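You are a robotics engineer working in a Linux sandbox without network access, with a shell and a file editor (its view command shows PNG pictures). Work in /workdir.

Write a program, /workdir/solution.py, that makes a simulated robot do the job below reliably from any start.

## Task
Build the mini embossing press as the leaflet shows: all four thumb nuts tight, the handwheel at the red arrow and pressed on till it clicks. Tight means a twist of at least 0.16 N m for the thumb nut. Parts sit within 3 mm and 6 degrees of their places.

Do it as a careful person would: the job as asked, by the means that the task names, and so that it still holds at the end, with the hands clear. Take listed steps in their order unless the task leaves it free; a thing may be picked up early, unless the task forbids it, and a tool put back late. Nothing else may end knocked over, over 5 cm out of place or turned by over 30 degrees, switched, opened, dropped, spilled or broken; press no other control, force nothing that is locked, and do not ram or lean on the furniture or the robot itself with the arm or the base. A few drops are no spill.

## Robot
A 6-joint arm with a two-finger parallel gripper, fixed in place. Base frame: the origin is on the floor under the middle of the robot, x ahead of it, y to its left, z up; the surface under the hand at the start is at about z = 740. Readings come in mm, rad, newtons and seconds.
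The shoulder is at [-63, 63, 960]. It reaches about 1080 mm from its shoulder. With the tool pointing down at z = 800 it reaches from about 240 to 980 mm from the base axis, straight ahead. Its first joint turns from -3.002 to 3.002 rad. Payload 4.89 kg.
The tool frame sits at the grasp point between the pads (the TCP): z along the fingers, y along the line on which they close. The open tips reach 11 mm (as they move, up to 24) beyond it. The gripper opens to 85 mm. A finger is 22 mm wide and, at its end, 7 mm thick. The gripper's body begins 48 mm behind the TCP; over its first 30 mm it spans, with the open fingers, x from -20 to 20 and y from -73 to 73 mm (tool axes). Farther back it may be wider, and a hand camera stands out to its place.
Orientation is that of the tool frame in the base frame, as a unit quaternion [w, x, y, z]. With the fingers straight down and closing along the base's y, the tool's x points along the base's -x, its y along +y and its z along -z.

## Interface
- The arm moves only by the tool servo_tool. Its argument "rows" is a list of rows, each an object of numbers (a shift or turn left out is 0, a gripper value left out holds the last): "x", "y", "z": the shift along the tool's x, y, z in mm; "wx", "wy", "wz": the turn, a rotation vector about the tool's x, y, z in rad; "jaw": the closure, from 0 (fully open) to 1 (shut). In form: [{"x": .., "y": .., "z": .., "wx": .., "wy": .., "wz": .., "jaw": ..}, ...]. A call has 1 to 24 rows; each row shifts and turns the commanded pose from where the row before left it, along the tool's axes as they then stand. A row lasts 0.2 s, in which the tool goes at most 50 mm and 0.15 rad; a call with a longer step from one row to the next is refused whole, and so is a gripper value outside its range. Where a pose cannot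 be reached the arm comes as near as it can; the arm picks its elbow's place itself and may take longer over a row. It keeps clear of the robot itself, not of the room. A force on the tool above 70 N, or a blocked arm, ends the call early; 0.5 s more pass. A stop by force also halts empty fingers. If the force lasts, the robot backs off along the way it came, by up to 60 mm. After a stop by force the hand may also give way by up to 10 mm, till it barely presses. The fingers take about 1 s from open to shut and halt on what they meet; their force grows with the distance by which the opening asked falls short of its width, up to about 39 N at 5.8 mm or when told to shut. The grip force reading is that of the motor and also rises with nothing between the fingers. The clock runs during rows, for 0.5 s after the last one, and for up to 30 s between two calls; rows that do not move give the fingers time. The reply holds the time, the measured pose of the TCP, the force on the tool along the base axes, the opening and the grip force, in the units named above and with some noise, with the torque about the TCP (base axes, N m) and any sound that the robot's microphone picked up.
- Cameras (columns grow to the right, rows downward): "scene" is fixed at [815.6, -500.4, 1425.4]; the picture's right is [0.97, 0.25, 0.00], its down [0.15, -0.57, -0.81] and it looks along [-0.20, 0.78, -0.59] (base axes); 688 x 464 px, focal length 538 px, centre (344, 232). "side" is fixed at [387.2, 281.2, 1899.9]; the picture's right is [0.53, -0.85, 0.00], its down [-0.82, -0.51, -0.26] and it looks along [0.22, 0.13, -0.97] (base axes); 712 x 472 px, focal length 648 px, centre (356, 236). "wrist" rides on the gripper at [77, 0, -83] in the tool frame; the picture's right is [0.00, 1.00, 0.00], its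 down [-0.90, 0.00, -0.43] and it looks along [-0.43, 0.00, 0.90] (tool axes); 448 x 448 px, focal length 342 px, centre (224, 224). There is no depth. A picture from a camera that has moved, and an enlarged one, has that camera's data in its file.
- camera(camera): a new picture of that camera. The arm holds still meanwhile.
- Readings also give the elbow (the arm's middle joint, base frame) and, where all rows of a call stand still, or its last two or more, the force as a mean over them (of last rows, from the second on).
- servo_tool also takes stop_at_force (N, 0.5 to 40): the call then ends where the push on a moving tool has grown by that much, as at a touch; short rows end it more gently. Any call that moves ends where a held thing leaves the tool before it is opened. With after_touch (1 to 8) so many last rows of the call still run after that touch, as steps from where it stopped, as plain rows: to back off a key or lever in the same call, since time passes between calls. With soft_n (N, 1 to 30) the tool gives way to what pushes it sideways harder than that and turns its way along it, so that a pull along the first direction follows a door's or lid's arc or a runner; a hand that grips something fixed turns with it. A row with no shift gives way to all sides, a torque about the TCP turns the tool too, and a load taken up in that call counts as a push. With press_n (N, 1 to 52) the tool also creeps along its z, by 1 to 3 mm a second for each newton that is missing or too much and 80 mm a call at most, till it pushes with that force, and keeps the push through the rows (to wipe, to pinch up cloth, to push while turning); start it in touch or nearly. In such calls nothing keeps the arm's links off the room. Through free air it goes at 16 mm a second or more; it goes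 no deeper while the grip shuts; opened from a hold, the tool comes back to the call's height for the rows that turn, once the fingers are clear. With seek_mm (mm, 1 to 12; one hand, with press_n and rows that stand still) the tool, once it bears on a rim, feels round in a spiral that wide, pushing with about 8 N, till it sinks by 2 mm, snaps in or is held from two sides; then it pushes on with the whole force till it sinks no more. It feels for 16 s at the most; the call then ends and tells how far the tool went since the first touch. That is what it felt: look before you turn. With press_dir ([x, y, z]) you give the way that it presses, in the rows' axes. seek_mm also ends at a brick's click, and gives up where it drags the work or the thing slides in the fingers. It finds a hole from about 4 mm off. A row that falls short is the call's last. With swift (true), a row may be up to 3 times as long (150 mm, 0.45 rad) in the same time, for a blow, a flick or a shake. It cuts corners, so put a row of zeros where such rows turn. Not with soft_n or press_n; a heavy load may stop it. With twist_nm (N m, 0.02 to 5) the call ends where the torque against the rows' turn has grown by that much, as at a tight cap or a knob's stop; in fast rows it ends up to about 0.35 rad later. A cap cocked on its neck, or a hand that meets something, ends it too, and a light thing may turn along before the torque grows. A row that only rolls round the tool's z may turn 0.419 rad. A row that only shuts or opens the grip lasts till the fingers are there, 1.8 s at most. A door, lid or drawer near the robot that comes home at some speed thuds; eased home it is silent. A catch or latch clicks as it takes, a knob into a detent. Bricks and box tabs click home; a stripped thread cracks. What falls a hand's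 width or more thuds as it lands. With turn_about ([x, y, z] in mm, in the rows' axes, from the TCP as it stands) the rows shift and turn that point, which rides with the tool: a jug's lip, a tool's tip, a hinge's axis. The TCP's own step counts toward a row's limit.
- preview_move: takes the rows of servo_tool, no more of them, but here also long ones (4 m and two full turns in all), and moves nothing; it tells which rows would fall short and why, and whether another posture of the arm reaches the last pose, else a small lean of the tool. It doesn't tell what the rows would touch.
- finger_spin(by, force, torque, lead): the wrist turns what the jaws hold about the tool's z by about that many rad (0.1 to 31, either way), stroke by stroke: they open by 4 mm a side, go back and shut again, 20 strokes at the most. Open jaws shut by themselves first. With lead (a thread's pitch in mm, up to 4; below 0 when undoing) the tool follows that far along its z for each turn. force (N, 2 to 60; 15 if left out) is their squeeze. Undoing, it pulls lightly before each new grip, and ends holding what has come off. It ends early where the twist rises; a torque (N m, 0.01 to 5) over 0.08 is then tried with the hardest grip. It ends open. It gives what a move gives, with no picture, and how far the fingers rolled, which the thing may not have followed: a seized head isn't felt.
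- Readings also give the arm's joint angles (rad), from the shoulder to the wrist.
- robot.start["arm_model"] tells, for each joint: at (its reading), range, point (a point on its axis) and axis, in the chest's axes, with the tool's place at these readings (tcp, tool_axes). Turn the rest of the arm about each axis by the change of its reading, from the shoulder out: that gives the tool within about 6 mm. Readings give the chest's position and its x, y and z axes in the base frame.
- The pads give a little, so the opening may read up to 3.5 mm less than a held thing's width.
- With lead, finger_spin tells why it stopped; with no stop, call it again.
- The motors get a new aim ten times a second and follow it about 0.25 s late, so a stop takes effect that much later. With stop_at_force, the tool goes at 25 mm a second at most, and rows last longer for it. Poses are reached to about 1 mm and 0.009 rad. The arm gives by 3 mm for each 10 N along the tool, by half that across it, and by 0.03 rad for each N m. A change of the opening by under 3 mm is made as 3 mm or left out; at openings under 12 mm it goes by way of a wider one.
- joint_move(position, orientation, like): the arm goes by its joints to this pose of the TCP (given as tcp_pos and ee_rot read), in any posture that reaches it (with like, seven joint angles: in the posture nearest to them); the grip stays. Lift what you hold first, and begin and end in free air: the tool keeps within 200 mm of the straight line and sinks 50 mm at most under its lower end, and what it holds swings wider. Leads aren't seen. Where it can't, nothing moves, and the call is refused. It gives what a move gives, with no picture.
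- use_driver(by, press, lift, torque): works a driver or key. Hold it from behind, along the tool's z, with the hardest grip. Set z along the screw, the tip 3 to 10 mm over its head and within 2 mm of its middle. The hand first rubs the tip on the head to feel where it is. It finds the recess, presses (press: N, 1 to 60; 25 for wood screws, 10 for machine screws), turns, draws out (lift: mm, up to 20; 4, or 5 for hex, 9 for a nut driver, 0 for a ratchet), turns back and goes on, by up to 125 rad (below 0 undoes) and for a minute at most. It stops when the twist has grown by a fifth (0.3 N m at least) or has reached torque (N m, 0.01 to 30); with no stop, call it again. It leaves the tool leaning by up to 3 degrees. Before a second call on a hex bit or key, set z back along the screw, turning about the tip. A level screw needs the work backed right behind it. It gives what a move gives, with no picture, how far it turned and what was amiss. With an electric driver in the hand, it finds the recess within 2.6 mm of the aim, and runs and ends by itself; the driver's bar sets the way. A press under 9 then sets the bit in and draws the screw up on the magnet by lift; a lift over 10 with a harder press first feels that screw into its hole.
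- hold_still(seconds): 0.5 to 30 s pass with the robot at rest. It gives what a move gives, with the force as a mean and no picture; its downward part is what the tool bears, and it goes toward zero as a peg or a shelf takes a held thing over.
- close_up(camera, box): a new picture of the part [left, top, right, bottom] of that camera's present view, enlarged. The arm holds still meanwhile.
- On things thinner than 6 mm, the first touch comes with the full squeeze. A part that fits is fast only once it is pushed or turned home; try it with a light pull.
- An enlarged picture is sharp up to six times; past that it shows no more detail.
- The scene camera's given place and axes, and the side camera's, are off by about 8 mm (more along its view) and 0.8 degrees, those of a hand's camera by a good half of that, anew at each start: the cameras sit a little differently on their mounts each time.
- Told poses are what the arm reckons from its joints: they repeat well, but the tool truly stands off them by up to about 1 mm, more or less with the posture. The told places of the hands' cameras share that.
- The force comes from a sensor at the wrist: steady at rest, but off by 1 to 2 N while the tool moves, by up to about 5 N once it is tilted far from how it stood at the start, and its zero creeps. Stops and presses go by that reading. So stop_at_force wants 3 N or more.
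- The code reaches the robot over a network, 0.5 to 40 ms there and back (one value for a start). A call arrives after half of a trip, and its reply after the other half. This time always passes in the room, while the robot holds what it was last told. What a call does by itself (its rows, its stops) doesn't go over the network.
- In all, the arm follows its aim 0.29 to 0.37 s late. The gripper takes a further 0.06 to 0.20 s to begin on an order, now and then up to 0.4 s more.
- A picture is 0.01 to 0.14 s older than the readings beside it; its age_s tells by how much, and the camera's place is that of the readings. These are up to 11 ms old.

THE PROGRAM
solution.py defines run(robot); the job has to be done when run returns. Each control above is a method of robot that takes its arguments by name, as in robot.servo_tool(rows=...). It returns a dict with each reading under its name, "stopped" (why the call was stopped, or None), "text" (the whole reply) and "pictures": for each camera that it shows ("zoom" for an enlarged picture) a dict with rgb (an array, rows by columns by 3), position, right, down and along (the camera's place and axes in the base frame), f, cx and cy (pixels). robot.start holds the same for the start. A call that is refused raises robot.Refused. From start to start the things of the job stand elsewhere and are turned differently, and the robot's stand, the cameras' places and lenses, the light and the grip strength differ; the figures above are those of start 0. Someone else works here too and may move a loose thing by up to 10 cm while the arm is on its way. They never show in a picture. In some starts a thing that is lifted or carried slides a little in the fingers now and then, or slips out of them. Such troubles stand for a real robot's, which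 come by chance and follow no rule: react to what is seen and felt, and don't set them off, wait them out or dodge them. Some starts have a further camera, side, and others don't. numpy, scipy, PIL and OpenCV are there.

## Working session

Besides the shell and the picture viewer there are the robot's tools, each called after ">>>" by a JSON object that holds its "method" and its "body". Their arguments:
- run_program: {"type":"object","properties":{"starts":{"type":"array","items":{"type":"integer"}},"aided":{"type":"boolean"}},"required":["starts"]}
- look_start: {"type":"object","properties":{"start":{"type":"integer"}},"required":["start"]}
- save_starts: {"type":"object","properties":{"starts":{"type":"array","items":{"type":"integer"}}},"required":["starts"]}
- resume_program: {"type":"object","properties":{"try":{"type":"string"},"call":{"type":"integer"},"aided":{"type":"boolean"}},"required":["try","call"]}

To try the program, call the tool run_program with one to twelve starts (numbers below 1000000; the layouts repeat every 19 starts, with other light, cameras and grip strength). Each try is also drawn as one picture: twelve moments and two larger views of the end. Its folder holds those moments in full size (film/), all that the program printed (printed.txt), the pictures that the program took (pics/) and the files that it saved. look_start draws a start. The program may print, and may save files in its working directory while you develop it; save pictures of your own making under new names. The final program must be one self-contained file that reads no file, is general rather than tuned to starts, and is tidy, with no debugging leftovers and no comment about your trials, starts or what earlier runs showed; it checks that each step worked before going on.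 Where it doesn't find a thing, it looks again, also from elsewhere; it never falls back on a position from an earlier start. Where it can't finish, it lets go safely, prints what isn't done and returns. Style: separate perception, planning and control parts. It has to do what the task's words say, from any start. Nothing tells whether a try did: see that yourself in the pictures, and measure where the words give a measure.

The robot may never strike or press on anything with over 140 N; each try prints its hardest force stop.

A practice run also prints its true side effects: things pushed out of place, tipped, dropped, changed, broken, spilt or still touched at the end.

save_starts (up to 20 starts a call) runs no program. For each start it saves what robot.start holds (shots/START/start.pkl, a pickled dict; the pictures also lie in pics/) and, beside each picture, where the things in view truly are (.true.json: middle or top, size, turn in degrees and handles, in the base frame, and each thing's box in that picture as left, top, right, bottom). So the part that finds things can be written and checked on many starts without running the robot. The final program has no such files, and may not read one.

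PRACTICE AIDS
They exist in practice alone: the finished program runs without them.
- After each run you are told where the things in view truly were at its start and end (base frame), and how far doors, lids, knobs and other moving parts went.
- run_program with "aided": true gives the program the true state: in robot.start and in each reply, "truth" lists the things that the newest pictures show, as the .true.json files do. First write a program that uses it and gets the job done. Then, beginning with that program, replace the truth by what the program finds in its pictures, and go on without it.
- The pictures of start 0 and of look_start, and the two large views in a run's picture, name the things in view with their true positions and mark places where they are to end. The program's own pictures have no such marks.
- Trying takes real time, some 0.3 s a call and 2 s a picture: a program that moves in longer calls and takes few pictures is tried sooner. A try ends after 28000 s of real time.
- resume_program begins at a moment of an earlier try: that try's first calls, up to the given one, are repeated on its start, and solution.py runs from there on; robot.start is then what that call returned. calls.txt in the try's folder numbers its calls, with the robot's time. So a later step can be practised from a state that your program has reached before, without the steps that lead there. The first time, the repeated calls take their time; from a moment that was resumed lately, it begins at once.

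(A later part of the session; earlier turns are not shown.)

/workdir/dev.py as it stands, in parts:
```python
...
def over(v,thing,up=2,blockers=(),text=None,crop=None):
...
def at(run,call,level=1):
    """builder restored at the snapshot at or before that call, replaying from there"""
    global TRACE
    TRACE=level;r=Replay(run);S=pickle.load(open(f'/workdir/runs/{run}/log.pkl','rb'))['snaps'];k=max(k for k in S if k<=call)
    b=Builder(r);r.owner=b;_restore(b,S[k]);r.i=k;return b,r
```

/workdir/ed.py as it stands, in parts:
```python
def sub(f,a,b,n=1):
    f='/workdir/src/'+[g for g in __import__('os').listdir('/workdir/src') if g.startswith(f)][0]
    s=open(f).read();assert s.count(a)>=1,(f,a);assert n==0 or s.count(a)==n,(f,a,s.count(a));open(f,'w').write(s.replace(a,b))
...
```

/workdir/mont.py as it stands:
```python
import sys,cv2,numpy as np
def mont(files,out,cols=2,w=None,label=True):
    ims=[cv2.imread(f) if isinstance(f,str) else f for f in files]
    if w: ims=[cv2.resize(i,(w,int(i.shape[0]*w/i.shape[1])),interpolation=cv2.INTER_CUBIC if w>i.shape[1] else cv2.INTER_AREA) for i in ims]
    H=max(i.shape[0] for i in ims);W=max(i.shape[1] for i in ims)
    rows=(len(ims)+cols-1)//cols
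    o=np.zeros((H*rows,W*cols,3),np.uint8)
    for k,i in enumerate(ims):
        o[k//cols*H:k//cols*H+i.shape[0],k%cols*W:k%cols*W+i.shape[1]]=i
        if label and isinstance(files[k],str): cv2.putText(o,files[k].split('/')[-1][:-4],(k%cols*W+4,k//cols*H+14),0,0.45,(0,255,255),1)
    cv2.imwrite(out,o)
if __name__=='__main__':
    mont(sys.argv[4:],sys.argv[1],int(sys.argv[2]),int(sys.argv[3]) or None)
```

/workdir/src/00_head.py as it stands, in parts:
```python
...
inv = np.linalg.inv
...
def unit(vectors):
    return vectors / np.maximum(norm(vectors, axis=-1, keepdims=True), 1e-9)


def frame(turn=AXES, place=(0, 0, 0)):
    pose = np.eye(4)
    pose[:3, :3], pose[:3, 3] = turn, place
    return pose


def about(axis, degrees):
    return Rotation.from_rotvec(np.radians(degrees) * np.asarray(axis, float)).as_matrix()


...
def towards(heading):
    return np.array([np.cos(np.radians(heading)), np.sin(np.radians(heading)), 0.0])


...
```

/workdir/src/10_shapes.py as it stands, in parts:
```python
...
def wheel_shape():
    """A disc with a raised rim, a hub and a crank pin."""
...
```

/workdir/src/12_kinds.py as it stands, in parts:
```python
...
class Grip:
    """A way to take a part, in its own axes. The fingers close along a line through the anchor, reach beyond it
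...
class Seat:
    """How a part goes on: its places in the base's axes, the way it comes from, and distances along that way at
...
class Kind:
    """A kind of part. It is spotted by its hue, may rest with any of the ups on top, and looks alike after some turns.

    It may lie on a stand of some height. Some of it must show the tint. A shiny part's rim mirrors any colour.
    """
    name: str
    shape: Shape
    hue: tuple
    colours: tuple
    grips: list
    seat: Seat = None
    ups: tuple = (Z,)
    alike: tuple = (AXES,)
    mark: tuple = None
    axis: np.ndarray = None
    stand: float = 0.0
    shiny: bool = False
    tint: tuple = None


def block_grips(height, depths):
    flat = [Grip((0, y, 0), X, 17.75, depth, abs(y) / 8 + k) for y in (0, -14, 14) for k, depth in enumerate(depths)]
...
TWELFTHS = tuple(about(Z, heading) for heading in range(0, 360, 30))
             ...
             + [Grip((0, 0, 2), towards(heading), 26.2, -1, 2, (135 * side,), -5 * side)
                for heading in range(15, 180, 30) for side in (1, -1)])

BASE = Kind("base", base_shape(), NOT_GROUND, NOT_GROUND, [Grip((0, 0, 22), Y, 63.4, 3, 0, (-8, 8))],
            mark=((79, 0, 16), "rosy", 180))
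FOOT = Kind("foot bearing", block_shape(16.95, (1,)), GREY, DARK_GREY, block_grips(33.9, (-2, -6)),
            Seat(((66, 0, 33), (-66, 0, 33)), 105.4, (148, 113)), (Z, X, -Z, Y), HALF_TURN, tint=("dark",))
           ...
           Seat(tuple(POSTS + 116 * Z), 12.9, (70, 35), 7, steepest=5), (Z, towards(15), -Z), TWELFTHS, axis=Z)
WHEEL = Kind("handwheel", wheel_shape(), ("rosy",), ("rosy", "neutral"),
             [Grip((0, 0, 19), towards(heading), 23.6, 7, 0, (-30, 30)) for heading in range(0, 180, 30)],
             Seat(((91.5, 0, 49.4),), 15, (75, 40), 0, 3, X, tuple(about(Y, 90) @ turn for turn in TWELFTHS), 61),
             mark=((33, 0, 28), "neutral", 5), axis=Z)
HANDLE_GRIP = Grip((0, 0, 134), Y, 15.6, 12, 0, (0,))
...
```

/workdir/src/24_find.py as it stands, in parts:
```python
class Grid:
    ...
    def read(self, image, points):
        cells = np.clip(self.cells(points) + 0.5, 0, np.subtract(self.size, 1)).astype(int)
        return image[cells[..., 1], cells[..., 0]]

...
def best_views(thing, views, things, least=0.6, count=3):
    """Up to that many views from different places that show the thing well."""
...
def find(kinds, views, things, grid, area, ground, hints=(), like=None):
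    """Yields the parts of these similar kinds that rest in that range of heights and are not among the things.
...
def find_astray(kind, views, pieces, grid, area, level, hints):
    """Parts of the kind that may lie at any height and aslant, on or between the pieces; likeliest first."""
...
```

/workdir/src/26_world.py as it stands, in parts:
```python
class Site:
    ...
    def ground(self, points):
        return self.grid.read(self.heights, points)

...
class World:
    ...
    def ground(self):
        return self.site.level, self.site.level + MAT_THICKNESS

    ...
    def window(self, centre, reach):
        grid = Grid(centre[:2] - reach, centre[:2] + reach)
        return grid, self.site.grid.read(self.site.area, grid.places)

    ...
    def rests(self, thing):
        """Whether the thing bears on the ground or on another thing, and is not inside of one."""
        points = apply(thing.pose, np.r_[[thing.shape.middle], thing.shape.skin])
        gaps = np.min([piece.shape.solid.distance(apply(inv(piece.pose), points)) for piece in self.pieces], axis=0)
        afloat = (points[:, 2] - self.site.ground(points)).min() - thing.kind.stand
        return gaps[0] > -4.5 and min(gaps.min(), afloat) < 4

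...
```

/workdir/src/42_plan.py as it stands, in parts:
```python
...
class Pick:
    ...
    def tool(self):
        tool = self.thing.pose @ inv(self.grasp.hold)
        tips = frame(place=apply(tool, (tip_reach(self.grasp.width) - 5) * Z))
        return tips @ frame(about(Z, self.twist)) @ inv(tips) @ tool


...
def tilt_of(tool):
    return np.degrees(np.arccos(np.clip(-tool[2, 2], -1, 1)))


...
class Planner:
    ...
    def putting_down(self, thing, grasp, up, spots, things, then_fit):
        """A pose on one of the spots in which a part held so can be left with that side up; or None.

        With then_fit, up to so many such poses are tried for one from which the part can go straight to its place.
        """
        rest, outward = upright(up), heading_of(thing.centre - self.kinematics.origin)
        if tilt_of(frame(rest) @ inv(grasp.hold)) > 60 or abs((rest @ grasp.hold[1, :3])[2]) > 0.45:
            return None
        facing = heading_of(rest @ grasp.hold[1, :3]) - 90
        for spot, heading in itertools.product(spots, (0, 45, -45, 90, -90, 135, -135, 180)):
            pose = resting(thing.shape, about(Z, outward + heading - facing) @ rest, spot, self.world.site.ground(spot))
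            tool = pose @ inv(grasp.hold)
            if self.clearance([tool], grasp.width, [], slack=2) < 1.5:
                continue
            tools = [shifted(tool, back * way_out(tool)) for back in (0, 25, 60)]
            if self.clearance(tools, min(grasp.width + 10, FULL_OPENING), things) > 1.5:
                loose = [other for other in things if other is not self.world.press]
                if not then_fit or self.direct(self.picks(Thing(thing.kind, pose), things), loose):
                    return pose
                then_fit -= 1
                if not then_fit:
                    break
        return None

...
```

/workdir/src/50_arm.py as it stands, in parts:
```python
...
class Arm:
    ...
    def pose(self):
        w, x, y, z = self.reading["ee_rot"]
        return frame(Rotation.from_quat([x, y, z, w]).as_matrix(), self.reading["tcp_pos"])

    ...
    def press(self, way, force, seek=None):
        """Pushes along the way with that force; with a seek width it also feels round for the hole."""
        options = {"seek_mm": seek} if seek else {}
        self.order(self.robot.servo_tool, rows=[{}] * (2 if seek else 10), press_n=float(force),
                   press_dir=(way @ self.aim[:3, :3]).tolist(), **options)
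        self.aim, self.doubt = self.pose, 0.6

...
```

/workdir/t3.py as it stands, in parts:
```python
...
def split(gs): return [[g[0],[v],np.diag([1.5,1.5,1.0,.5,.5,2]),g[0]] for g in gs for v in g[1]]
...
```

>>> {"method": "run_program", "body": {"starts": [157,158,159,160,161,162]}}

```text
start 157: the program ran to its end; ended at 538 s after 259 calls; force stops 0; side effects: none; picture: runs/040_start157/film.png
truly, at the start (base frame, mm): press base middle [561.0, 458.0, 801.0], turned 12.0 degrees; foot bearing middle [395.0, 599.0, 765.0], turned -140.0 degrees; foot bearing middle [477.0, 626.0, 765.0], turned -63.0 degrees; double bearing middle [264.0, 503.0, 765.0], turned -67.0 degrees; double bearing middle [417.0, 732.0, 749.0], turned -123.0 degrees; bearing cap middle [167.0, 525.0, 749.0], turned -144.0 degrees; bearing cap middle [344.0, 672.0, 757.0], turned -45.0 degrees; long drive roller middle [617.0, 110.0, 763.0], turned 46.0 degrees; short idle roller middle [645.0, 162.0, 763.0], turned 46.0 degrees; feed table middle [749.0, 322.0, 779.0], turned 48.0 degrees; feed table middle [911.0, 332.0, 771.0], turned -141.0 degrees; handle plate middle [667.0, 243.0, 776.0], turned -44.0 degrees; thumb nut middle [187.0, 597.0, 755.0], turned -135.0 degrees; thumb nut middle [202.0, 648.0, 755.0], turned 165.0 degrees; thumb nut middle [277.0, 687.0, 755.0], turned -135.0 degrees; thumb nut middle [327.0, 764.0, 755.0], turned 19.0 degrees
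truly, at the end (base frame, mm): press base middle [560.0, 458.0, 801.0], turned -118.0 degrees; foot bearing middle [395.0, 599.0, 765.0], turned -140.0 degrees; foot bearing middle [477.0, 626.0, 765.0], turned -63.0 degrees; double bearing middle [264.0, 503.0, 765.0], turned -67.0 degrees; double bearing middle [417.0, 732.0, 749.0], turned -123.0 degrees; bearing cap middle [167.0, 525.0, 749.0], turned -144.0 degrees; bearing cap middle [344.0, 672.0, 757.0], turned -45.0 degrees; long drive roller middle [617.0, 110.0, 763.0], turned 46.0 degrees; short idle roller middle [645.0, 162.0, 763.0], turned 46.0 degrees; feed table middle [749.0, 322.0, 779.0], turned 48.0 degrees; feed table middle [911.0, 332.0, 771.0], turned -141.0 degrees; handle plate middle [667.0, 243.0, 776.0], turned -44.0 degrees; thumb nut middle [187.0, 597.0, 755.0], turned -135.0 degrees; thumb nut middle [202.0, 648.0, 755.0], turned 165.0 degrees; thumb nut middle [277.0, 687.0, 755.0], turned -135.0 degrees; thumb nut middle [327.0, 764.0, 755.0], turned 19.0 degrees
LAB handwheel 0 True
LAB handwheel 1 True
LAB handwheel 2 True
LAB handwheel 3 True
Not fitted: 2 x foot bearing, 1 x long drive roller, 2 x feed table, 2 x double bearing, 1 x short idle roller, 2 x bearing cap, 1 x handle plate, 4 x thumb nut, 1 x handwheel.
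real s 567 cpu 191 calls 259 pictures 109

start 158: the program ran to its end; ended at 396 s after 212 calls; force stops 0; side effects: none; picture: runs/040_start158/film.png
truly, at the start (base frame, mm): press base middle [714.0, 414.0, 801.0], turned -52.0 degrees; foot bearing middle [475.0, 399.0, 765.0], turned -94.0 degrees; foot bearing middle [568.0, 503.0, 765.0], turned 21.0 degrees; double bearing middle [416.0, 483.0, 765.0], turned 21.0 degrees; double bearing middle [522.0, 629.0, 762.0], turned -40.0 degrees; bearing cap middle [381.0, 313.0, 749.0], turned -63.0 degrees; bearing cap middle [497.0, 697.0, 749.0], turned 150.0 degrees; long drive roller middle [716.0, 39.0, 763.0], turned 41.0 degrees; short idle roller middle [749.0, 88.0, 763.0], turned 41.0 degrees; feed table middle [849.0, 253.0, 779.0], turned -49.0 degrees; feed table middle [1051.0, 193.0, 771.0], turned -157.0 degrees; handle plate middle [779.0, 166.0, 776.0], turned -49.0 degrees; thumb nut middle [288.0, 469.0, 755.0], turned -23.0 degrees; thumb nut middle [338.0, 536.0, 755.0], turned -135.0 degrees; thumb nut middle [383.0, 581.0, 755.0], turned -135.0 degrees; thumb nut middle [429.0, 626.0, 755.0], turned -135.0 degrees
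truly, at the end (base frame, mm): press base middle [716.0, 414.0, 801.0], turned -126.0 degrees; foot bearing middle [475.0, 399.0, 765.0], turned -94.0 degrees; foot bearing middle [568.0, 503.0, 765.0], turned 21.0 degrees; double bearing middle [416.0, 483.0, 765.0], turned 21.0 degrees; double bearing middle [522.0, 629.0, 762.0], turned -40.0 degrees; bearing cap middle [381.0, 313.0, 749.0], turned -63.0 degrees; bearing cap middle [497.0, 697.0, 749.0], turned 150.0 degrees; long drive roller middle [716.0, 39.0, 763.0], turned 41.0 degrees; short idle roller middle [749.0, 88.0, 763.0], turned 41.0 degrees; feed table middle [849.0, 253.0, 779.0], turned -49.0 degrees; feed table middle [1051.0, 193.0, 771.0], turned -157.0 degrees; handle plate middle [779.0, 166.0, 776.0], turned -49.0 degrees; thumb nut middle [288.0, 469.0, 755.0], turned -23.0 degrees; thumb nut middle [338.0, 536.0, 755.0], turned -135.0 degrees; thumb nut middle [383.0, 581.0, 755.0], turned -135.0 degrees; thumb nut middle [429.0, 626.0, 755.0], turned -135.0 degrees
Setback: the part slipped out of the fingers.
LAB handwheel 0 True
LAB handwheel 1 True
LAB handwheel 2 True
LAB handwheel 3 True
Not fitted: 2 x foot bearing, 1 x long drive roller, 2 x feed table, 2 x double bearing, 1 x short idle roller, 2 x bearing cap, 1 x handle plate, 4 x thumb nut, 1 x handwheel.
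real s 438 cpu 106 calls 212 pictures 83

start 159: the program ran to its end; ended at 358 s after 187 calls; force stops 0; side effects: none; picture: runs/040_start159/film.png
truly, at the start (base frame, mm): press base middle [759.0, 468.0, 801.0], turned 46.0 degrees; foot bearing middle [462.0, 436.0, 765.0], turned 31.0 degrees; foot bearing middle [623.0, 632.0, 757.0], turned -154.0 degrees; double bearing middle [466.0, 527.0, 765.0], turned 54.0 degrees; double bearing middle [518.0, 602.0, 765.0], turned 135.0 degrees; bearing cap middle [370.0, 403.0, 755.0], turned -36.0 degrees; bearing cap middle [571.0, 567.0, 757.0], turned -22.0 degrees; long drive roller middle [744.0, 82.0, 763.0], turned 47.0 degrees; short idle roller middle [771.0, 134.0, 763.0], turned 47.0 degrees; feed table middle [853.0, 310.0, 779.0], turned -43.0 degrees; feed table middle [995.0, 271.0, 775.0], turned 87.0 degrees; handle plate middle [792.0, 216.0, 776.0], turned -43.0 degrees; thumb nut middle [293.0, 561.0, 755.0], turned -135.0 degrees; thumb nut middle [338.0, 607.0, 755.0], turned -135.0 degrees; thumb nut middle [383.0, 652.0, 755.0], turned -135.0 degrees; thumb nut middle [495.0, 748.0, 747.0], turned 108.0 degrees
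truly, at the end (base frame, mm): press base middle [734.0, 457.0, 801.0], turned -144.0 degrees; foot bearing middle [462.0, 436.0, 765.0], turned 31.0 degrees; foot bearing middle [623.0, 632.0, 757.0], turned -154.0 degrees; double bearing middle [466.0, 527.0, 765.0], turned 54.0 degrees; double bearing middle [518.0, 602.0, 765.0], turned 135.0 degrees; bearing cap middle [370.0, 403.0, 755.0], turned -36.0 degrees; bearing cap middle [571.0, 567.0, 757.0], turned -22.0 degrees; long drive roller middle [744.0, 82.0, 763.0], turned 47.0 degrees; short idle roller middle [771.0, 134.0, 763.0], turned 47.0 degrees; feed table middle [853.0, 310.0, 779.0], turned -43.0 degrees; feed table middle [995.0, 271.0, 775.0], turned 87.0 degrees; handle plate middle [793.0, 215.0, 776.0], turned -43.0 degrees; thumb nut middle [293.0, 561.0, 755.0], turned -135.0 degrees; thumb nut middle [338.0, 607.0, 755.0], turned -135.0 degrees; thumb nut middle [383.0, 652.0, 755.0], turned -135.0 degrees; thumb nut middle [495.0, 748.0, 747.0], turned 108.0 degrees
LAB handwheel 0 True
LAB handwheel 1 True
LAB handwheel 2 True
LAB handwheel 3 True
Not fitted: 2 x foot bearing, 1 x long drive roller, 2 x feed table, 2 x double bearing, 1 x short idle roller, 2 x bearing cap, 1 x handle plate, 4 x thumb nut, 1 x handwheel.
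real s 431 cpu 116 calls 187 pictures 74

start 160: the program ran to its end; ended at 1077 s after 455 calls; force stops 0; side effects: none; picture: runs/040_start160/film.png
truly, at the start (base frame, mm): press base middle [661.0, 443.0, 801.0], turned -16.0 degrees; foot bearing middle [375.0, 425.0, 765.0], turned 159.0 degrees; foot bearing middle [503.0, 613.0, 765.0], turned 133.0 degrees; double bearing middle [405.0, 507.0, 765.0], turned 23.0 degrees; double bearing middle [611.0, 625.0, 761.0], turned 160.0 degrees; bearing cap middle [317.0, 469.0, 756.0], turned 81.0 degrees; bearing cap middle [483.0, 739.0, 753.0], turned 80.0 degrees; long drive roller middle [723.0, 69.0, 763.0], turned 44.0 degrees; short idle roller middle [753.0, 119.0, 763.0], turned 44.0 degrees; feed table middle [862.0, 281.0, 779.0], turned -143.0 degrees; feed table middle [1024.0, 300.0, 771.0], turned 115.0 degrees; handle plate middle [779.0, 199.0, 776.0], turned -46.0 degrees; thumb nut middle [248.0, 544.0, 755.0], turned -103.0 degrees; thumb nut middle [338.0, 607.0, 755.0], turned -135.0 degrees; thumb nut middle [382.0, 627.0, 755.0], turned -144.0 degrees; thumb nut middle [434.0, 653.0, 755.0], turned -163.0 degrees
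truly, at the end (base frame, mm): press base middle [663.0, 444.0, 801.0], turned -126.0 degrees; foot bearing middle [375.0, 425.0, 765.0], turned 159.0 degrees; foot bearing middle [503.0, 613.0, 765.0], turned 133.0 degrees; double bearing middle [405.0, 507.0, 765.0], turned 23.0 degrees; double bearing middle [611.0, 625.0, 761.0], turned 160.0 degrees; bearing cap middle [317.0, 469.0, 756.0], turned 81.0 degrees; bearing cap middle [483.0, 739.0, 753.0], turned 80.0 degrees; long drive roller middle [722.0, 69.0, 763.0], turned 44.0 degrees; short idle roller middle [229.0, 718.0, 755.0], turned 100.0 degrees; feed table middle [592.0, 276.0, 771.0], turned -153.0 degrees; feed table middle [1024.0, 300.0, 771.0], turned 115.0 degrees; handle plate middle [778.0, 199.0, 776.0], turned -46.0 degrees; thumb nut middle [248.0, 544.0, 755.0], turned -103.0 degrees; thumb nut middle [338.0, 607.0, 755.0], turned -135.0 degrees; thumb nut middle [382.0, 627.0, 755.0], turned -144.0 degrees; thumb nut middle [434.0, 653.0, 755.0], turned -163.0 degrees
LAB handwheel 0 True
Setback: the handwheel cannot be taken as it lies.
LAB handwheel 1 False
Not fitted: 2 x foot bearing, 1 x long drive roller, 2 x feed table, 2 x double bearing, 1 x short idle roller, 2 x bearing cap, 1 x handle plate, 4 x thumb nut, 1 x handwheel.
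real s 1085 cpu 460 calls 455 pictures 164

start 161: the program ran to its end; ended at 380 s after 202 calls; force stops 0; side effects: none; picture: runs/040_start161/film.png
truly, at the start (base frame, mm): press base middle [762.0, 565.0, 801.0], turned -40.0 degrees; foot bearing middle [433.0, 534.0, 765.0], turned -34.0 degrees; foot bearing middle [642.0, 736.0, 757.0], turned 55.0 degrees; double bearing middle [431.0, 604.0, 765.0], turned -45.0 degrees; double bearing middle [556.0, 864.0, 757.0], turned 8.0 degrees; bearing cap middle [401.0, 653.0, 757.0], turned 98.0 degrees; bearing cap middle [485.0, 743.0, 757.0], turned -45.0 degrees; long drive roller middle [750.0, 190.0, 763.0], turned 45.0 degrees; short idle roller middle [780.0, 241.0, 763.0], turned 45.0 degrees; feed table middle [869.0, 413.0, 779.0], turned -45.0 degrees; feed table middle [1033.0, 320.0, 777.0], turned -157.0 degrees; handle plate middle [805.0, 321.0, 776.0], turned -45.0 degrees; thumb nut middle [273.0, 642.0, 749.0], turned -174.0 degrees; thumb nut middle [373.0, 713.0, 755.0], turned -135.0 degrees; thumb nut middle [420.0, 745.0, 755.0], turned 163.0 degrees; thumb nut middle [464.0, 803.0, 755.0], turned -135.0 degrees
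truly, at the end (base frame, mm): press base middle [680.0, 530.0, 801.0], turned -140.0 degrees; foot bearing middle [433.0, 534.0, 765.0], turned -34.0 degrees; foot bearing middle [642.0, 736.0, 757.0], turned 55.0 degrees; double bearing middle [431.0, 604.0, 765.0], turned -45.0 degrees; double bearing middle [556.0, 864.0, 757.0], turned 8.0 degrees; bearing cap middle [401.0, 653.0, 757.0], turned 98.0 degrees; bearing cap middle [485.0, 743.0, 757.0], turned -45.0 degrees; long drive roller middle [750.0, 190.0, 763.0], turned 45.0 degrees; short idle roller middle [780.0, 241.0, 763.0], turned 45.0 degrees; feed table middle [869.0, 413.0, 779.0], turned -45.0 degrees; feed table middle [1033.0, 320.0, 777.0], turned -157.0 degrees; handle plate middle [805.0, 322.0, 776.0], turned -45.0 degrees; thumb nut middle [273.0, 642.0, 749.0], turned -174.0 degrees; thumb nut middle [373.0, 713.0, 755.0], turned -135.0 degrees; thumb nut middle [420.0, 745.0, 755.0], turned 163.0 degrees; thumb nut middle [464.0, 803.0, 755.0], turned -135.0 degrees
LAB handwheel 0 True
LAB handwheel 1 True
LAB handwheel 2 True
LAB handwheel 3 True
Not fitted: 2 x foot bearing, 1 x long drive roller, 2 x feed table, 2 x double bearing, 1 x short idle roller, 2 x bearing cap, 1 x handle plate, 4 x thumb nut, 1 x handwheel.
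real s 425 cpu 109 calls 202 pictures 77

start 162: the program ran to its end; ended at 451 s after 224 calls; force stops 0; side effects: none; picture: runs/040_start162/film.png
truly, at the start (base frame, mm): press base middle [631.0, 413.0, 801.0], turned -130.0 degrees; foot bearing middle [339.0, 363.0, 763.0], turned 83.0 degrees; foot bearing middle [527.0, 524.0, 765.0], turned 50.0 degrees; double bearing middle [357.0, 518.0, 765.0], turned -13.0 degrees; double bearing middle [476.0, 676.0, 762.0], turned -59.0 degrees; bearing cap middle [394.0, 425.0, 757.0], turned 101.0 degrees; bearing cap middle [534.0, 632.0, 749.0], turned -179.0 degrees; long drive roller middle [667.0, 54.0, 763.0], turned 41.0 degrees; short idle roller middle [700.0, 103.0, 763.0], turned 41.0 degrees; feed table middle [799.0, 269.0, 779.0], turned -49.0 degrees; feed table middle [944.0, 310.0, 771.0], turned -51.0 degrees; handle plate middle [729.0, 181.0, 776.0], turned -49.0 degrees; thumb nut middle [199.0, 508.0, 751.0], turned -44.0 degrees; thumb nut middle [292.0, 579.0, 755.0], turned -134.0 degrees; thumb nut middle [329.0, 609.0, 755.0], turned -47.0 degrees; thumb nut middle [386.0, 647.0, 755.0], turned 26.0 degrees
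truly, at the end (base frame, mm): press base middle [631.0, 413.0, 801.0], turned -130.0 degrees; foot bearing middle [339.0, 363.0, 763.0], turned 83.0 degrees; foot bearing middle [527.0, 524.0, 765.0], turned 50.0 degrees; double bearing middle [357.0, 518.0, 765.0], turned -13.0 degrees; double bearing middle [476.0, 676.0, 762.0], turned -59.0 degrees; bearing cap middle [394.0, 425.0, 757.0], turned 101.0 degrees; bearing cap middle [534.0, 632.0, 749.0], turned -179.0 degrees; long drive roller middle [667.0, 54.0, 763.0], turned 41.0 degrees; short idle roller middle [700.0, 103.0, 763.0], turned 41.0 degrees; feed table middle [799.0, 269.0, 779.0], turned -49.0 degrees; feed table middle [944.0, 310.0, 771.0], turned -51.0 degrees; handle plate middle [729.0, 181.0, 776.0], turned -49.0 degrees; thumb nut middle [199.0, 508.0, 751.0], turned -44.0 degrees; thumb nut middle [292.0, 579.0, 755.0], turned -134.0 degrees; thumb nut middle [329.0, 609.0, 755.0], turned -47.0 degrees; thumb nut middle [386.0, 647.0, 755.0], turned 26.0 degrees
LAB handwheel 0 True
LAB handwheel 1 True
LAB handwheel 2 True
LAB handwheel 3 True
Not fitted: 2 x foot bearing, 1 x long drive roller, 2 x feed table, 2 x double bearing, 1 x short idle roller, 2 x bearing cap, 1 x handle plate, 4 x thumb nut, 1 x handwheel.
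real s 507 cpu 164 calls 224 pictures 98
```

```bash
cd /workdir; for d in runs/040*; do echo == $d; grep -E 'DROP|handwheel \[|astray|Setback|sought; missing \[.+\]|shove' $d/trace.txt | sed 's/  */ /g; s/array//g' | cut -c1-125 | head -18; done
```

```text
== runs/040_start157
[75] handwheel [779. 145. 763.] [0. 0. 1.] tilt 30 w 23.6 36 cost 19.5 fit [92. 0. 49.]
[87] DROP handwheel [731. 181. 872.] to press 325 t 5.7 in 3.0 12.6
[125] astray handwheel [(([736., 177., 774.]), ([-0.22, -0.22, 0.95]), np.False_)]
[129] astray handwheel [(([736., 179., 776.]), ([-0.23, -0.23, 0.95]), np.False_)]
[129] handwheel [736. 179. 776.] [-0.23 -0.23 0.95] tilt 13 w 23.6 36 cost 18.3 fit [92. 0. 49.]
[140] DROP handwheel [726. 191. 854.] to press 313 t 4.0 in 3.0 9.5
[178] astray handwheel [(([731., 186., 778.]), ([-0.26, -0.26, 0.93]), np.False_)]
[182] astray handwheel [(([733., 184., 777.]), ([-0.26, -0.27, 0.93]), np.False_)]
[182] handwheel [733. 184. 777.] [-0.26 -0.27 0.93] tilt 10 w 23.6 36 cost 18.2 fit [92. 0. 49.]
[193] DROP handwheel [698. 213. 887.] to press 281 t 5.1 in 3.0 9.3
[229] astray handwheel []
[236] astray handwheel [(([739., 189., 778.]), ([-0.26, -0.27, 0.93]), np.False_)]
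[240] astray handwheel [(([739., 189., 777.]), ([-0.26, -0.27, 0.93]), np.False_)]
[240] handwheel [739. 189. 777.] [-0.26 -0.27 0.93] tilt 11 w 23.6 36 cost 18.2 fit [92. 0. 49.]
[251] DROP handwheel [507. 279. 887.] to press 188 t 6.5 in 3.0 8.3
== runs/040_start158
Setback: the part slipped out of the fingers.
[88] handwheel [880. 60. 764.] [-0.01 0. 1. ] tilt 30 w 23.6 36 cost 19.5 fit [92. 0. 49.]
[99] DROP handwheel [840. 97. 872.] to press 342 t 5.2 in 2.9 10.2
[111] handwheel [851. 97. 774.] [-0.28 -0.05 0.96] tilt 14 w 23.6 36 cost 18.4 fit [92. 0. 49.]
[122] DROP handwheel [599. 254. 855.] to press 199 t 7.5 in 2.9 8.4
[133] handwheel [639. 306. 756.] [-0. -0. 1.] tilt 30 w 23.6 36 cost 19.5 fit [92. 0. 49.]
[144] DROP handwheel [612. 270. 803.] to press 178 t 6.1 in 3.0 8.3
[155] handwheel [620. 303. 756.] [ 0. -0.01 1. ] tilt 30 w 23.6 36 cost 19.5 fit [92. 0. 49.]
[166] DROP handwheel [599. 254. 797.] to press 199 t 7.5 in 3.0 7.3
[204] astray handwheel []
[211] astray handwheel []
[211] sought; missing ['handwheel']
== runs/040_start159
[71] handwheel [905. 120. 763.] [0. 0. 1.] tilt 30 w 23.6 36 cost 20.9 fit [92. 0. 49.]
[82] DROP handwheel [852. 180. 871.] to press 300 t 5.3 in 2.8 9.7
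[118] astray handwheel [(([869., 173., 779.]), ([-0.37, -0.14, 0.92]), np.False_)]
[122] astray handwheel [(([870., 173., 778.]), ([-0.37, -0.14, 0.92]), np.False_)]
[122] handwheel [870. 173. 778.] [-0.37 -0.14 0.92] tilt 8 w 23.6 36 cost 19.5 fit [92. 0. 49.]
[134] DROP handwheel [696. 291. 887.] to press 169 t 5.8 in 2.8 8.7
[145] handwheel [704. 311. 764.] [-0.18 -0.13 0.97] tilt 21 w 23.6 36 cost 20.1 fit [92. 0. 49.]
[156] DROP handwheel [610. 335. 822.] to press 173 t 4.5 in 2.9 6.3
[167] handwheel [645. 360. 756.] [-0. -0. 1.] tilt 30 w 23.6 36 cost 20.8 fit [92. 0. 49.]
[179] DROP handwheel [632. 354. 810.] to press 144 t 3.2 in 2.8 8.1
== runs/040_start160
[73] handwheel [886. 98. 763.] [-0. -0. 1.] tilt 30 w 23.6 36 cost 19.5 fit [92. 0. 49.]
[84] DROP handwheel [773. 186. 872.] to press 280 t 5.7 in 3.0 9.6
[120] astray handle plate []
[120] astray handwheel [(([787., 194., 810.]), ([ 0., -0., 1.]), np.False_)]
[126] astray handle plate []
[126] sought; missing ['handle plate']
[130] astray handwheel [(([786., 195., 811.]), ([-0., -0., 1.]), np.False_)]
[157] astray handwheel [(([786., 195., 811.]), ([-0., -0., 1.]), np.False_)]
[188] astray handwheel [(([786., 194., 810.]), ([-0., 0., 1.]), np.False_)]
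Setback: the handwheel cannot be taken as it lies.
[224] astray handwheel []
[230] astray handwheel [(([785., 195., 811.]), ([-0., -0., 1.]), np.False_)]
[234] astray handwheel [(([785., 195., 811.]), ([-0., 0., 1.]), np.False_)]
[259] astray handwheel [(([785., 195., 810.]), ([-0., -0., 1.]), np.False_)]
[284] astray handwheel [(([785., 195., 810.]), ([-0., -0., 1.]), np.False_)]
[309] astray handwheel [(([785., 195., 811.]), ([-0., -0., 1.]), np.False_)]
[334] astray handwheel [(([785., 195., 810.]), ([-0., 0., 1.]), np.False_)]
[359] astray handwheel [(([785., 195., 811.]), ([-0., -0., 1.]), np.False_)]
== runs/040_start161
[88] handwheel [913. 221. 764.] [0.01 0. 1. ] tilt 30 w 23.6 36 cost 20.8 fit [92. 0. 49.]
[99] DROP handwheel [892. 244. 840.] to press 355 t 4.0 in 3.0 9.7
[110] handwheel [896. 239. 763.] [0. 0. 1.] tilt 30 w 23.6 36 cost 20.8 fit [92. 0. 49.]
[121] DROP handwheel [850. 280. 871.] to press 301 t 4.3 in 3.0 8.7
[157] astray handwheel [(([864., 266., 782.]), ([-0.39, -0.12, 0.91]), np.False_)]
[161] astray handwheel [(([867., 262., 779.]), ([-0.38, -0.12, 0.92]), np.False_)]
[161] handwheel [867. 262. 779.] [-0.38 -0.12 0.92] tilt 8 w 23.6 36 cost 19.5 fit [92. 0. 49.]
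[172] DROP handwheel [568. 394. 863.] to press 176 t 6.4 in 2.9 8.4
[183] handwheel [611. 429. 765.] [-0.2 -0.11 0.97] tilt 42 w 23.6 36 cost 22.2 fit [92. 0. 49.]
[194] DROP handwheel [545. 405. 899.] to press 183 t 7.5 in 3.0 10.1
== runs/040_start162
[52] handwheel [845. 84. 763.] [-0.01 -0.01 1. ] tilt 30 w 23.6 36 cost 19.5 fit [92. 0. 49.]
[63] DROP handwheel [804. 120. 871.] to press 339 t 5.3 in 2.9 12.7
[99] astray handwheel [(([803., 117., 774.]), ([0.25, 0.18, 0.95]), np.False_)]
[103] astray handwheel [(([801., 120., 775.]), ([0.26, 0.19, 0.95]), np.False_)]
[103] handwheel [801. 120. 775.] [0.26 0.19 0.95] tilt 18 w 23.6 36 cost 18.7 fit [92. 0. 49.]
[114] DROP handwheel [504. 259. 824.] to press 200 t 7.6 in 3.0 8.3
[150] astray short idle roller []
[157] astray short idle roller []
[157] sought; missing ['short idle roller']
[161] handwheel [550. 312. 755.] [ 0.01 -0. 1. ] tilt 30 w 23.6 36 cost 19.6 fit [92. 0. 49.]
[172] DROP handwheel [526. 282. 806.] to press 168 t 5.7 in 2.9 8.8
[183] handwheel [522. 292. 755.] [0. 0.01 1. ] tilt 30 w 23.6 36 cost 19.5 fit [92. 0. 49.]
[194] DROP handwheel [517. 275. 813.] to press 179 t 5.8 in 2.9 11.1
```

```bash
cd /workdir && for s in 157 158 159 161 162; do echo $s $(grep 'sought' runs/040_start$s/trace.txt | tail -1); done; ls runs/040_start158/pics | tail -8; python - <<'E'
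import cv2,numpy as np,glob
d='runs/040_start158'
f=cv2.imread(d+'/film.png')[600:]
fs=sorted(glob.glob(d+'/pics/*_wrist.png'),key=lambda f:int(f.split('/')[-1].split('_')[0]))[-3:]
row=np.hstack([cv2.resize(cv2.imread(x),(426,426)) for x in fs]);row=np.pad(row,((0,0),(0,2),(0,0)))
cv2.imwrite('v/a.png',np.vstack([cv2.resize(cv2.imread(sorted(glob.glob(d+'/film/*'))[-1]),None,fx=1,fy=1)[:,:1280] if 0 else f,row]))
E
```

```text
157 [258] sought; missing []
158 [211] sought; missing ['handwheel']
159 [186] sought; missing []
161 [201] sought; missing []
162 [223] sought; missing []
237_wrist.json
237_wrist.png
240_wrist.json
240_wrist.png
242_wrist.json
242_wrist.png
245_wrist.json
245_wrist.png
```

View /workdir/v/a.png

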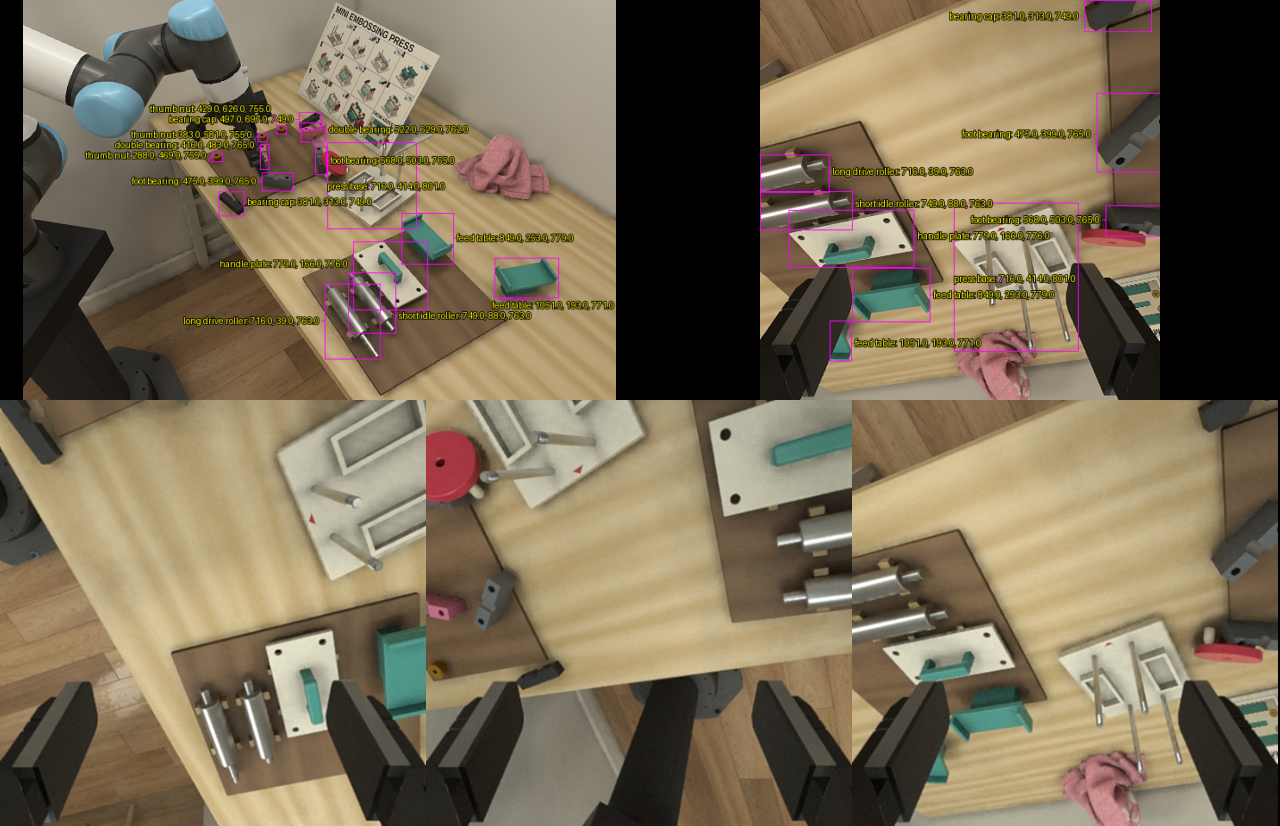

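```bash
cd /workdir && sed -n '1,120p' src/24_find.py; cat t39.py; cat ed.py
```

```text
class Grid:
    """Square cells over a level rectangle."""

    CELL = 2.0

    def __init__(self, low, high):
        self.low = np.asarray(low[:2], float)
        self.size = tuple(int(n) for n in (np.asarray(high[:2]) - self.low) / self.CELL + 1)

    def places(self):
        return (np.dstack(np.mgrid[:self.size[1], :self.size[0]][::-1]) * self.CELL + self.low).astype(np.float32)

    def cells(self, points):
        return (np.asarray(points)[..., :2] - self.low) / self.CELL

    def read(self, image, points):
        cells = np.clip(self.cells(points) + 0.5, 0, np.subtract(self.size, 1)).astype(int)
        return image[cells[..., 1], cells[..., 0]]

    def filled(self, points):
        """The mask of the convex hull of these points."""
        hull = cv2.convexHull(np.round(self.cells(points)).astype(np.int32))
        return cv2.fillConvexPoly(np.zeros(self.size[::-1], np.uint8), hull, 1) > 0

    def flatten(self, view, image, height):
        """The picture as it would look from straight above if all in it lay at that height."""
        lens = np.array([[view.focal, 0, view.centre[0]], [0, view.focal, view.centre[1]], [0, 0, 1]])
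        plane = np.array([[self.CELL, 0, self.low[0]], [0, self.CELL, self.low[1]], [0, 0, height], [0, 0, 1]])
        return cv2.warpPerspective(image, lens @ inv(view.pose)[:3] @ plane, self.size,
                                   flags=cv2.INTER_LINEAR | cv2.WARP_INVERSE_MAP)

    def cover(self, views, masks, colours, height):
        """The share of the views in which each cell has these colours, and the number that see it."""
        total = sum(self.flatten(v, np.dstack([v.likeness(*colours) * m, m]), height) for v, m in zip(views, masks))
        return total[..., 0] / np.maximum(total[..., 1], 0.5), total[..., 1]


def opened(mask, size):
    """The mask without whatever is narrower than this many cells."""
    disc = cv2.getStructuringElement(cv2.MORPH_ELLIPSE, (size, size))
    return cv2.morphologyEx(mask.astype(np.uint8), cv2.MORPH_OPEN, disc) > 0


def depth_in(mask):
    """How far each cell lies inside the mask."""
    return cv2.distanceTransform(mask.astype(np.uint8), cv2.DIST_L2, 5) * Grid.CELL


def blobs(mask, least):
    """The connected parts of the mask that have at least this area, largest first."""
    _, labels, stats, _ = cv2.connectedComponentsWithStats(mask.astype(np.uint8), connectivity=4)
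    areas = stats[1:, cv2.CC_STAT_AREA] * Grid.CELL ** 2
    return [labels == k + 1 for k in np.argsort(-areas) if areas[k] >= least]


def unhidden(view, things):
    """1 where neither the hand nor one of the things shows."""
    mask = view.clear
    for thing in things:
        mask = mask * (1 - view.silhouette(thing.shape, thing.pose, 1 + 2.5 * min(view.scale(thing.centre), 4)))
    return mask


def bodies_before(thing, views, things):
    """The bodies of those other things that may hide this one in a view."""
    def in_line(other):
        for view in views:
            here, there = thing.centre - view.eye, other.centre - view.eye
            if norm(unit(here) - unit(there)) < thing.shape.radius / norm(here) + other.shape.radius / norm(there):
                return True
        return False

    others = (other for other in things if other is not thing and in_line(other))
    return [body for other in others for body in other.shape.solid.moved(other.pose)]


def share_seen(thing, view, blockers):
    """How much of the thing's surface that faces the camera is in the picture and unhidden."""
    points = apply(thing.pose, thing.shape.skin[::1 + len(thing.shape.skin) // 150])
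    seen = view.inside(view.project(points))
    blockers = view.hand_bodies() + list(blockers)
    if blockers and seen.any():
        seen &= ~Solid(blockers).hides(points + 3 * unit(view.eye - points), view.eye)
    return seen.mean()


def best_views(thing, views, things, least=0.6, count=3):
    """Up to that many views from different places that show the thing well."""
    rated = []
    for view in views:
        if view.inside(view.project(thing.centre)):
            share = share_seen(thing, view, bodies_before(thing, [view], things))
            rated.append((share ** 3 * np.sqrt(view.scale(thing.centre)) * (share >= least), view))
    chosen = []
    for worth, view in sorted(rated, key=lambda pair: -pair[0]):
        if worth > 0 and len(chosen) < count and all(norm(view.eye - other.eye) > 30 for other in chosen):
            chosen.append(view)
    return chosen


def colouring(thing, views, colours):
    """The area of the thing's silhouettes that has these colours, and the area that has not."""
    areas = np.zeros(2)
    for view in views:
        shown = view.likeness(*colours)[view.silhouette(thing.shape, thing.pose) * view.clear > 0]
        areas += np.array([shown.sum(), len(shown) - shown.sum()]) / view.scale(thing.centre) ** 2
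    return areas


def turned_to_mark(thing, views):
    """The pose turned about its own axis so that the kind's coloured mark lies where the pictures show it."""
    point, colour, step = thing.kind.mark
    poses = [thing.pose @ frame(about(Z, angle)) for angle in range(0, 360, step)]
    points, shown = np.array([apply(pose, point) for pose in poses]), 0
    for view in views:
        blurred = cv2.GaussianBlur(view.likeness(colour) * view.clear, (0, 0), 2 * min(view.scale(thing.centre), 5))
        shown = shown + sample(blurred, view.project(points)[None], cv2.BORDER_CONSTANT)[0]
    return poses[np.argmax(shown)]

from dev import *
ims=[];last=None
for a in sys.argv[1:]:
    if ':' in a: run,a=a.split(':');run=run if 'start' in run else run.replace('_','_start')
    i=int(a)
    if run!=last: b,r=at(run,max(i,60));last=run
    k=next(k for k in range(i-1,len(r.log)) if r.log[k][0] in('camera','close_up'))
    im=bgr(r.views(b.eyes.calibration,[k])[k]);im=cv2.resize(im,(448,448));cv2.putText(im,run[-3:]+':'+str(k+1),(4,20),0,0.7,(0,255,255),2);ims.append(im)
while len(ims)%3: ims.append(ims[0]*0)
cv2.imwrite('v/a.png',np.vstack([np.hstack(ims[i:i+3]) for i in range(0,len(ims),3)]))
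def sub(f,a,b,n=1):
    f='/workdir/src/'+[g for g in __import__('os').listdir('/workdir/src') if g.startswith(f)][0]
    s=open(f).read();assert s.count(a)>=1,(f,a);assert n==0 or s.count(a)==n,(f,a,s.count(a));open(f,'w').write(s.replace(a,b))
def between(f,a,b,new):
    f='/workdir/src/'+[g for g in __import__('os').listdir('/workdir/src') if g.startswith(f)][0]
    s=open(f).read();assert s.count(a)==1,(a,s.count(a));i=s.index(a);j=s.index(b,i+1) if b else len(s);open(f,'w').write(s[:i]+new+s[j:])
```

```bash
cd /workdir && python - <<'E'
from ed import *
sub('12','''    It may lie on a stand of some height. Some of it must show the tint. A shiny part's rim mirrors any colour.
''','''    It may lie on a stand of some height. Some of it must show the tint. A shiny part's rim mirrors any colour.
    Left leaning by no more than its lean, it drops upright by itself.
''')
sub('12','''    tint: tuple = None

''','''    tint: tuple = None
    lean: float = 0.0

''')
sub('12','''WHEEL = Kind("handwheel", wheel_shape(), ("rosy",), ("rosy", "neutral"),
             [Grip((0, 0, 19), towards(heading), 23.6, 7, 0, (-30, 30)) for heading in range(0, 180, 30)],
             Seat(((91.5, 0, 49.4),), 15, (75, 40), 0, 3, X, tuple(about(Y, 90) @ turn for turn in TWELFTHS), 61),
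             mark=((33, 0, 28), "neutral", 5), axis=Z)''','''WHEEL = Kind("handwheel", wheel_shape(), ("rosy",), ("rosy", "neutral"), WHEEL_GRIPS,
             Seat(((91.5, 0, 49.4),), 15, (75, 40), 0, 3, X, tuple(about(Y, 90) @ turn for turn in TWELFTHS), 61),
             (Z, -Z), mark=((33, 0, 28), "neutral", 5), axis=Z, lean=62)''')
sub('12','''for side in (1, -1)])

BASE''','''for side in (1, -1)])
WHEEL_GRIPS = ([Grip((0, 0, 19), towards(heading), 23.6, 7, 0, (-30, 30)) for heading in range(0, 180, 30)]
               + [Grip((0, 0, 5.5), towards(heading), 79.5, 9, 25) for heading in range(0, 180, 30)])

BASE''')
sub('24','''    """The pose turned about its own axis so that the kind's coloured mark lies where the pictures show it."""
    point, colour, step = thing.kind.mark
    poses = [thing.pose @ frame(about(Z, angle)) for angle in range(0, 360, step)]
''','''    """The pose turned about its own axis so that the kind's coloured mark lies where it is seen, above the ground."""
    point, colour, step = thing.kind.mark
    poses = [thing.pose @ frame(about(Z, angle)) for angle in range(0, 360, step)]
    bottoms = [(thing.shape.hull @ pose[2, :3]).min() for pose in poses]
    poses = [pose for pose, bottom in zip(poses, bottoms) if bottom > max(bottoms) - 3]
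''')
sub('42','''        if tilt_of(frame(rest) @ inv(grasp.hold)) > 60 or abs((rest @ grasp.hold[1, :3])[2]) > 0.45:
            return None
''','''        tool = frame(rest) @ inv(grasp.hold)
        if up[2] > 0.9 and 0 < tilt_of(tool) - 59 < thing.kind.lean:
            rest, then_fit = about(unit(np.cross(Z, tool[:3, 2])), tilt_of(tool) - 59) @ rest, 0
        if tilt_of(frame(rest) @ inv(grasp.hold)) > 60 or abs((rest @ grasp.hold[1, :3])[2]) > 0.45:
            return None
''')
E
cat > t83.py <<'E'
exec(open('dev.py').read())
b,r=at('040_start158',155,2);w=b.world;P=b.planner
w.loose=[t for t in w.loose if t.kind is not WHEEL]
V=r.views(b.eyes.calibration,range(166,212));print(list(V))
idx=list(V)
for name,vs in(('first3',idx[:3]),('survey',idx[3:-6]),('press',idx[-6:-3])):
    views=[V[i] for i in vs];t=time.time()
    print(name,vs)
    if name=='survey':
        g,a=w.window(*w.site.extent)
        f=list(find((WHEEL,),views,w.things,g,a,w.ground))
    else:
        g,a=w.window(w.press.centre,170)
        f=find_astray(WHEEL,views,w.pieces,g,a,w.site.level,[])
    print([(np.round(x.centre),np.round(x.pose[2,:3],2),w.rests(x)) for x in f[:3]],round(time.time()-t,1))
    if f: th=f[0];ims=[over(v,th,2,crop=70) for v in best_views(th,views,w.things,0.3)]
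pickle.dump(th.pose,open('v/th.pkl','wb'))
cv2.imwrite('v/a.png',np.hstack([cv2.resize(i,(420,420)) for i in ims]))
E
python t83.py 2>&1 | cut -c1-150 | awk '!/guess/ || $(NF-4)>0.5' | tail -40
```

```text
[168, 170, 172, 174, 176, 178, 180, 182, 184, 186, 188, 190, 192, 194, 196, 198, 200, 203, 205, 207, 210]
first3 [168, 170, 172]
[] 0.1
survey [174, 176, 178, 180, 182, 184, 186, 188, 190, 192, 194, 196]
  guess handwheel [598. 489. 754.] [ 0.47 -0.16 -0.87] 0.57 959 13782 380 0
[(array([598., 489., 754.]), array([ 0.47, -0.16, -0.87]), np.True_)] 1.2
press [198, 200, 203]
  guess handwheel [598. 489. 757.] [ 0.48 -0.19 -0.86] 0.52 948 15118 159 0
  guess handwheel [599. 489. 759.] [ 0.6  -0.15 -0.78] 0.81 965 14723 81 0
  guess handwheel [599. 489. 759.] [ 0.6  -0.17 -0.78] 0.81 962 14615 59 0
  guess handwheel [599. 489. 759.] [ 0.55 -0.23 -0.8 ] 0.63 957 14824 52 0
  guess handwheel [598. 490. 755.] [ 0.49 -0.13 -0.86] 0.54 952 15312 259 0
  guess handwheel [599. 489. 759.] [ 0.61 -0.1  -0.78] 0.8 974 14669 89 0
  guess handwheel [598. 490. 756.] [ 0.49 -0.13 -0.86] 0.53 957 15283 249 0
  guess handwheel [599. 489. 759.] [ 0.59 -0.2  -0.78] 0.81 962 14605 45 0
  guess handwheel [599. 489. 759.] [ 0.6  -0.17 -0.78] 0.81 962 14636 57 0
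[(array([599., 489., 759.]), array([ 0.6 , -0.15, -0.78]), np.True_), (array([599., 489., 759.]), array([ 0.6 , -0.17, -0.78]), np.True_), (array([599
```

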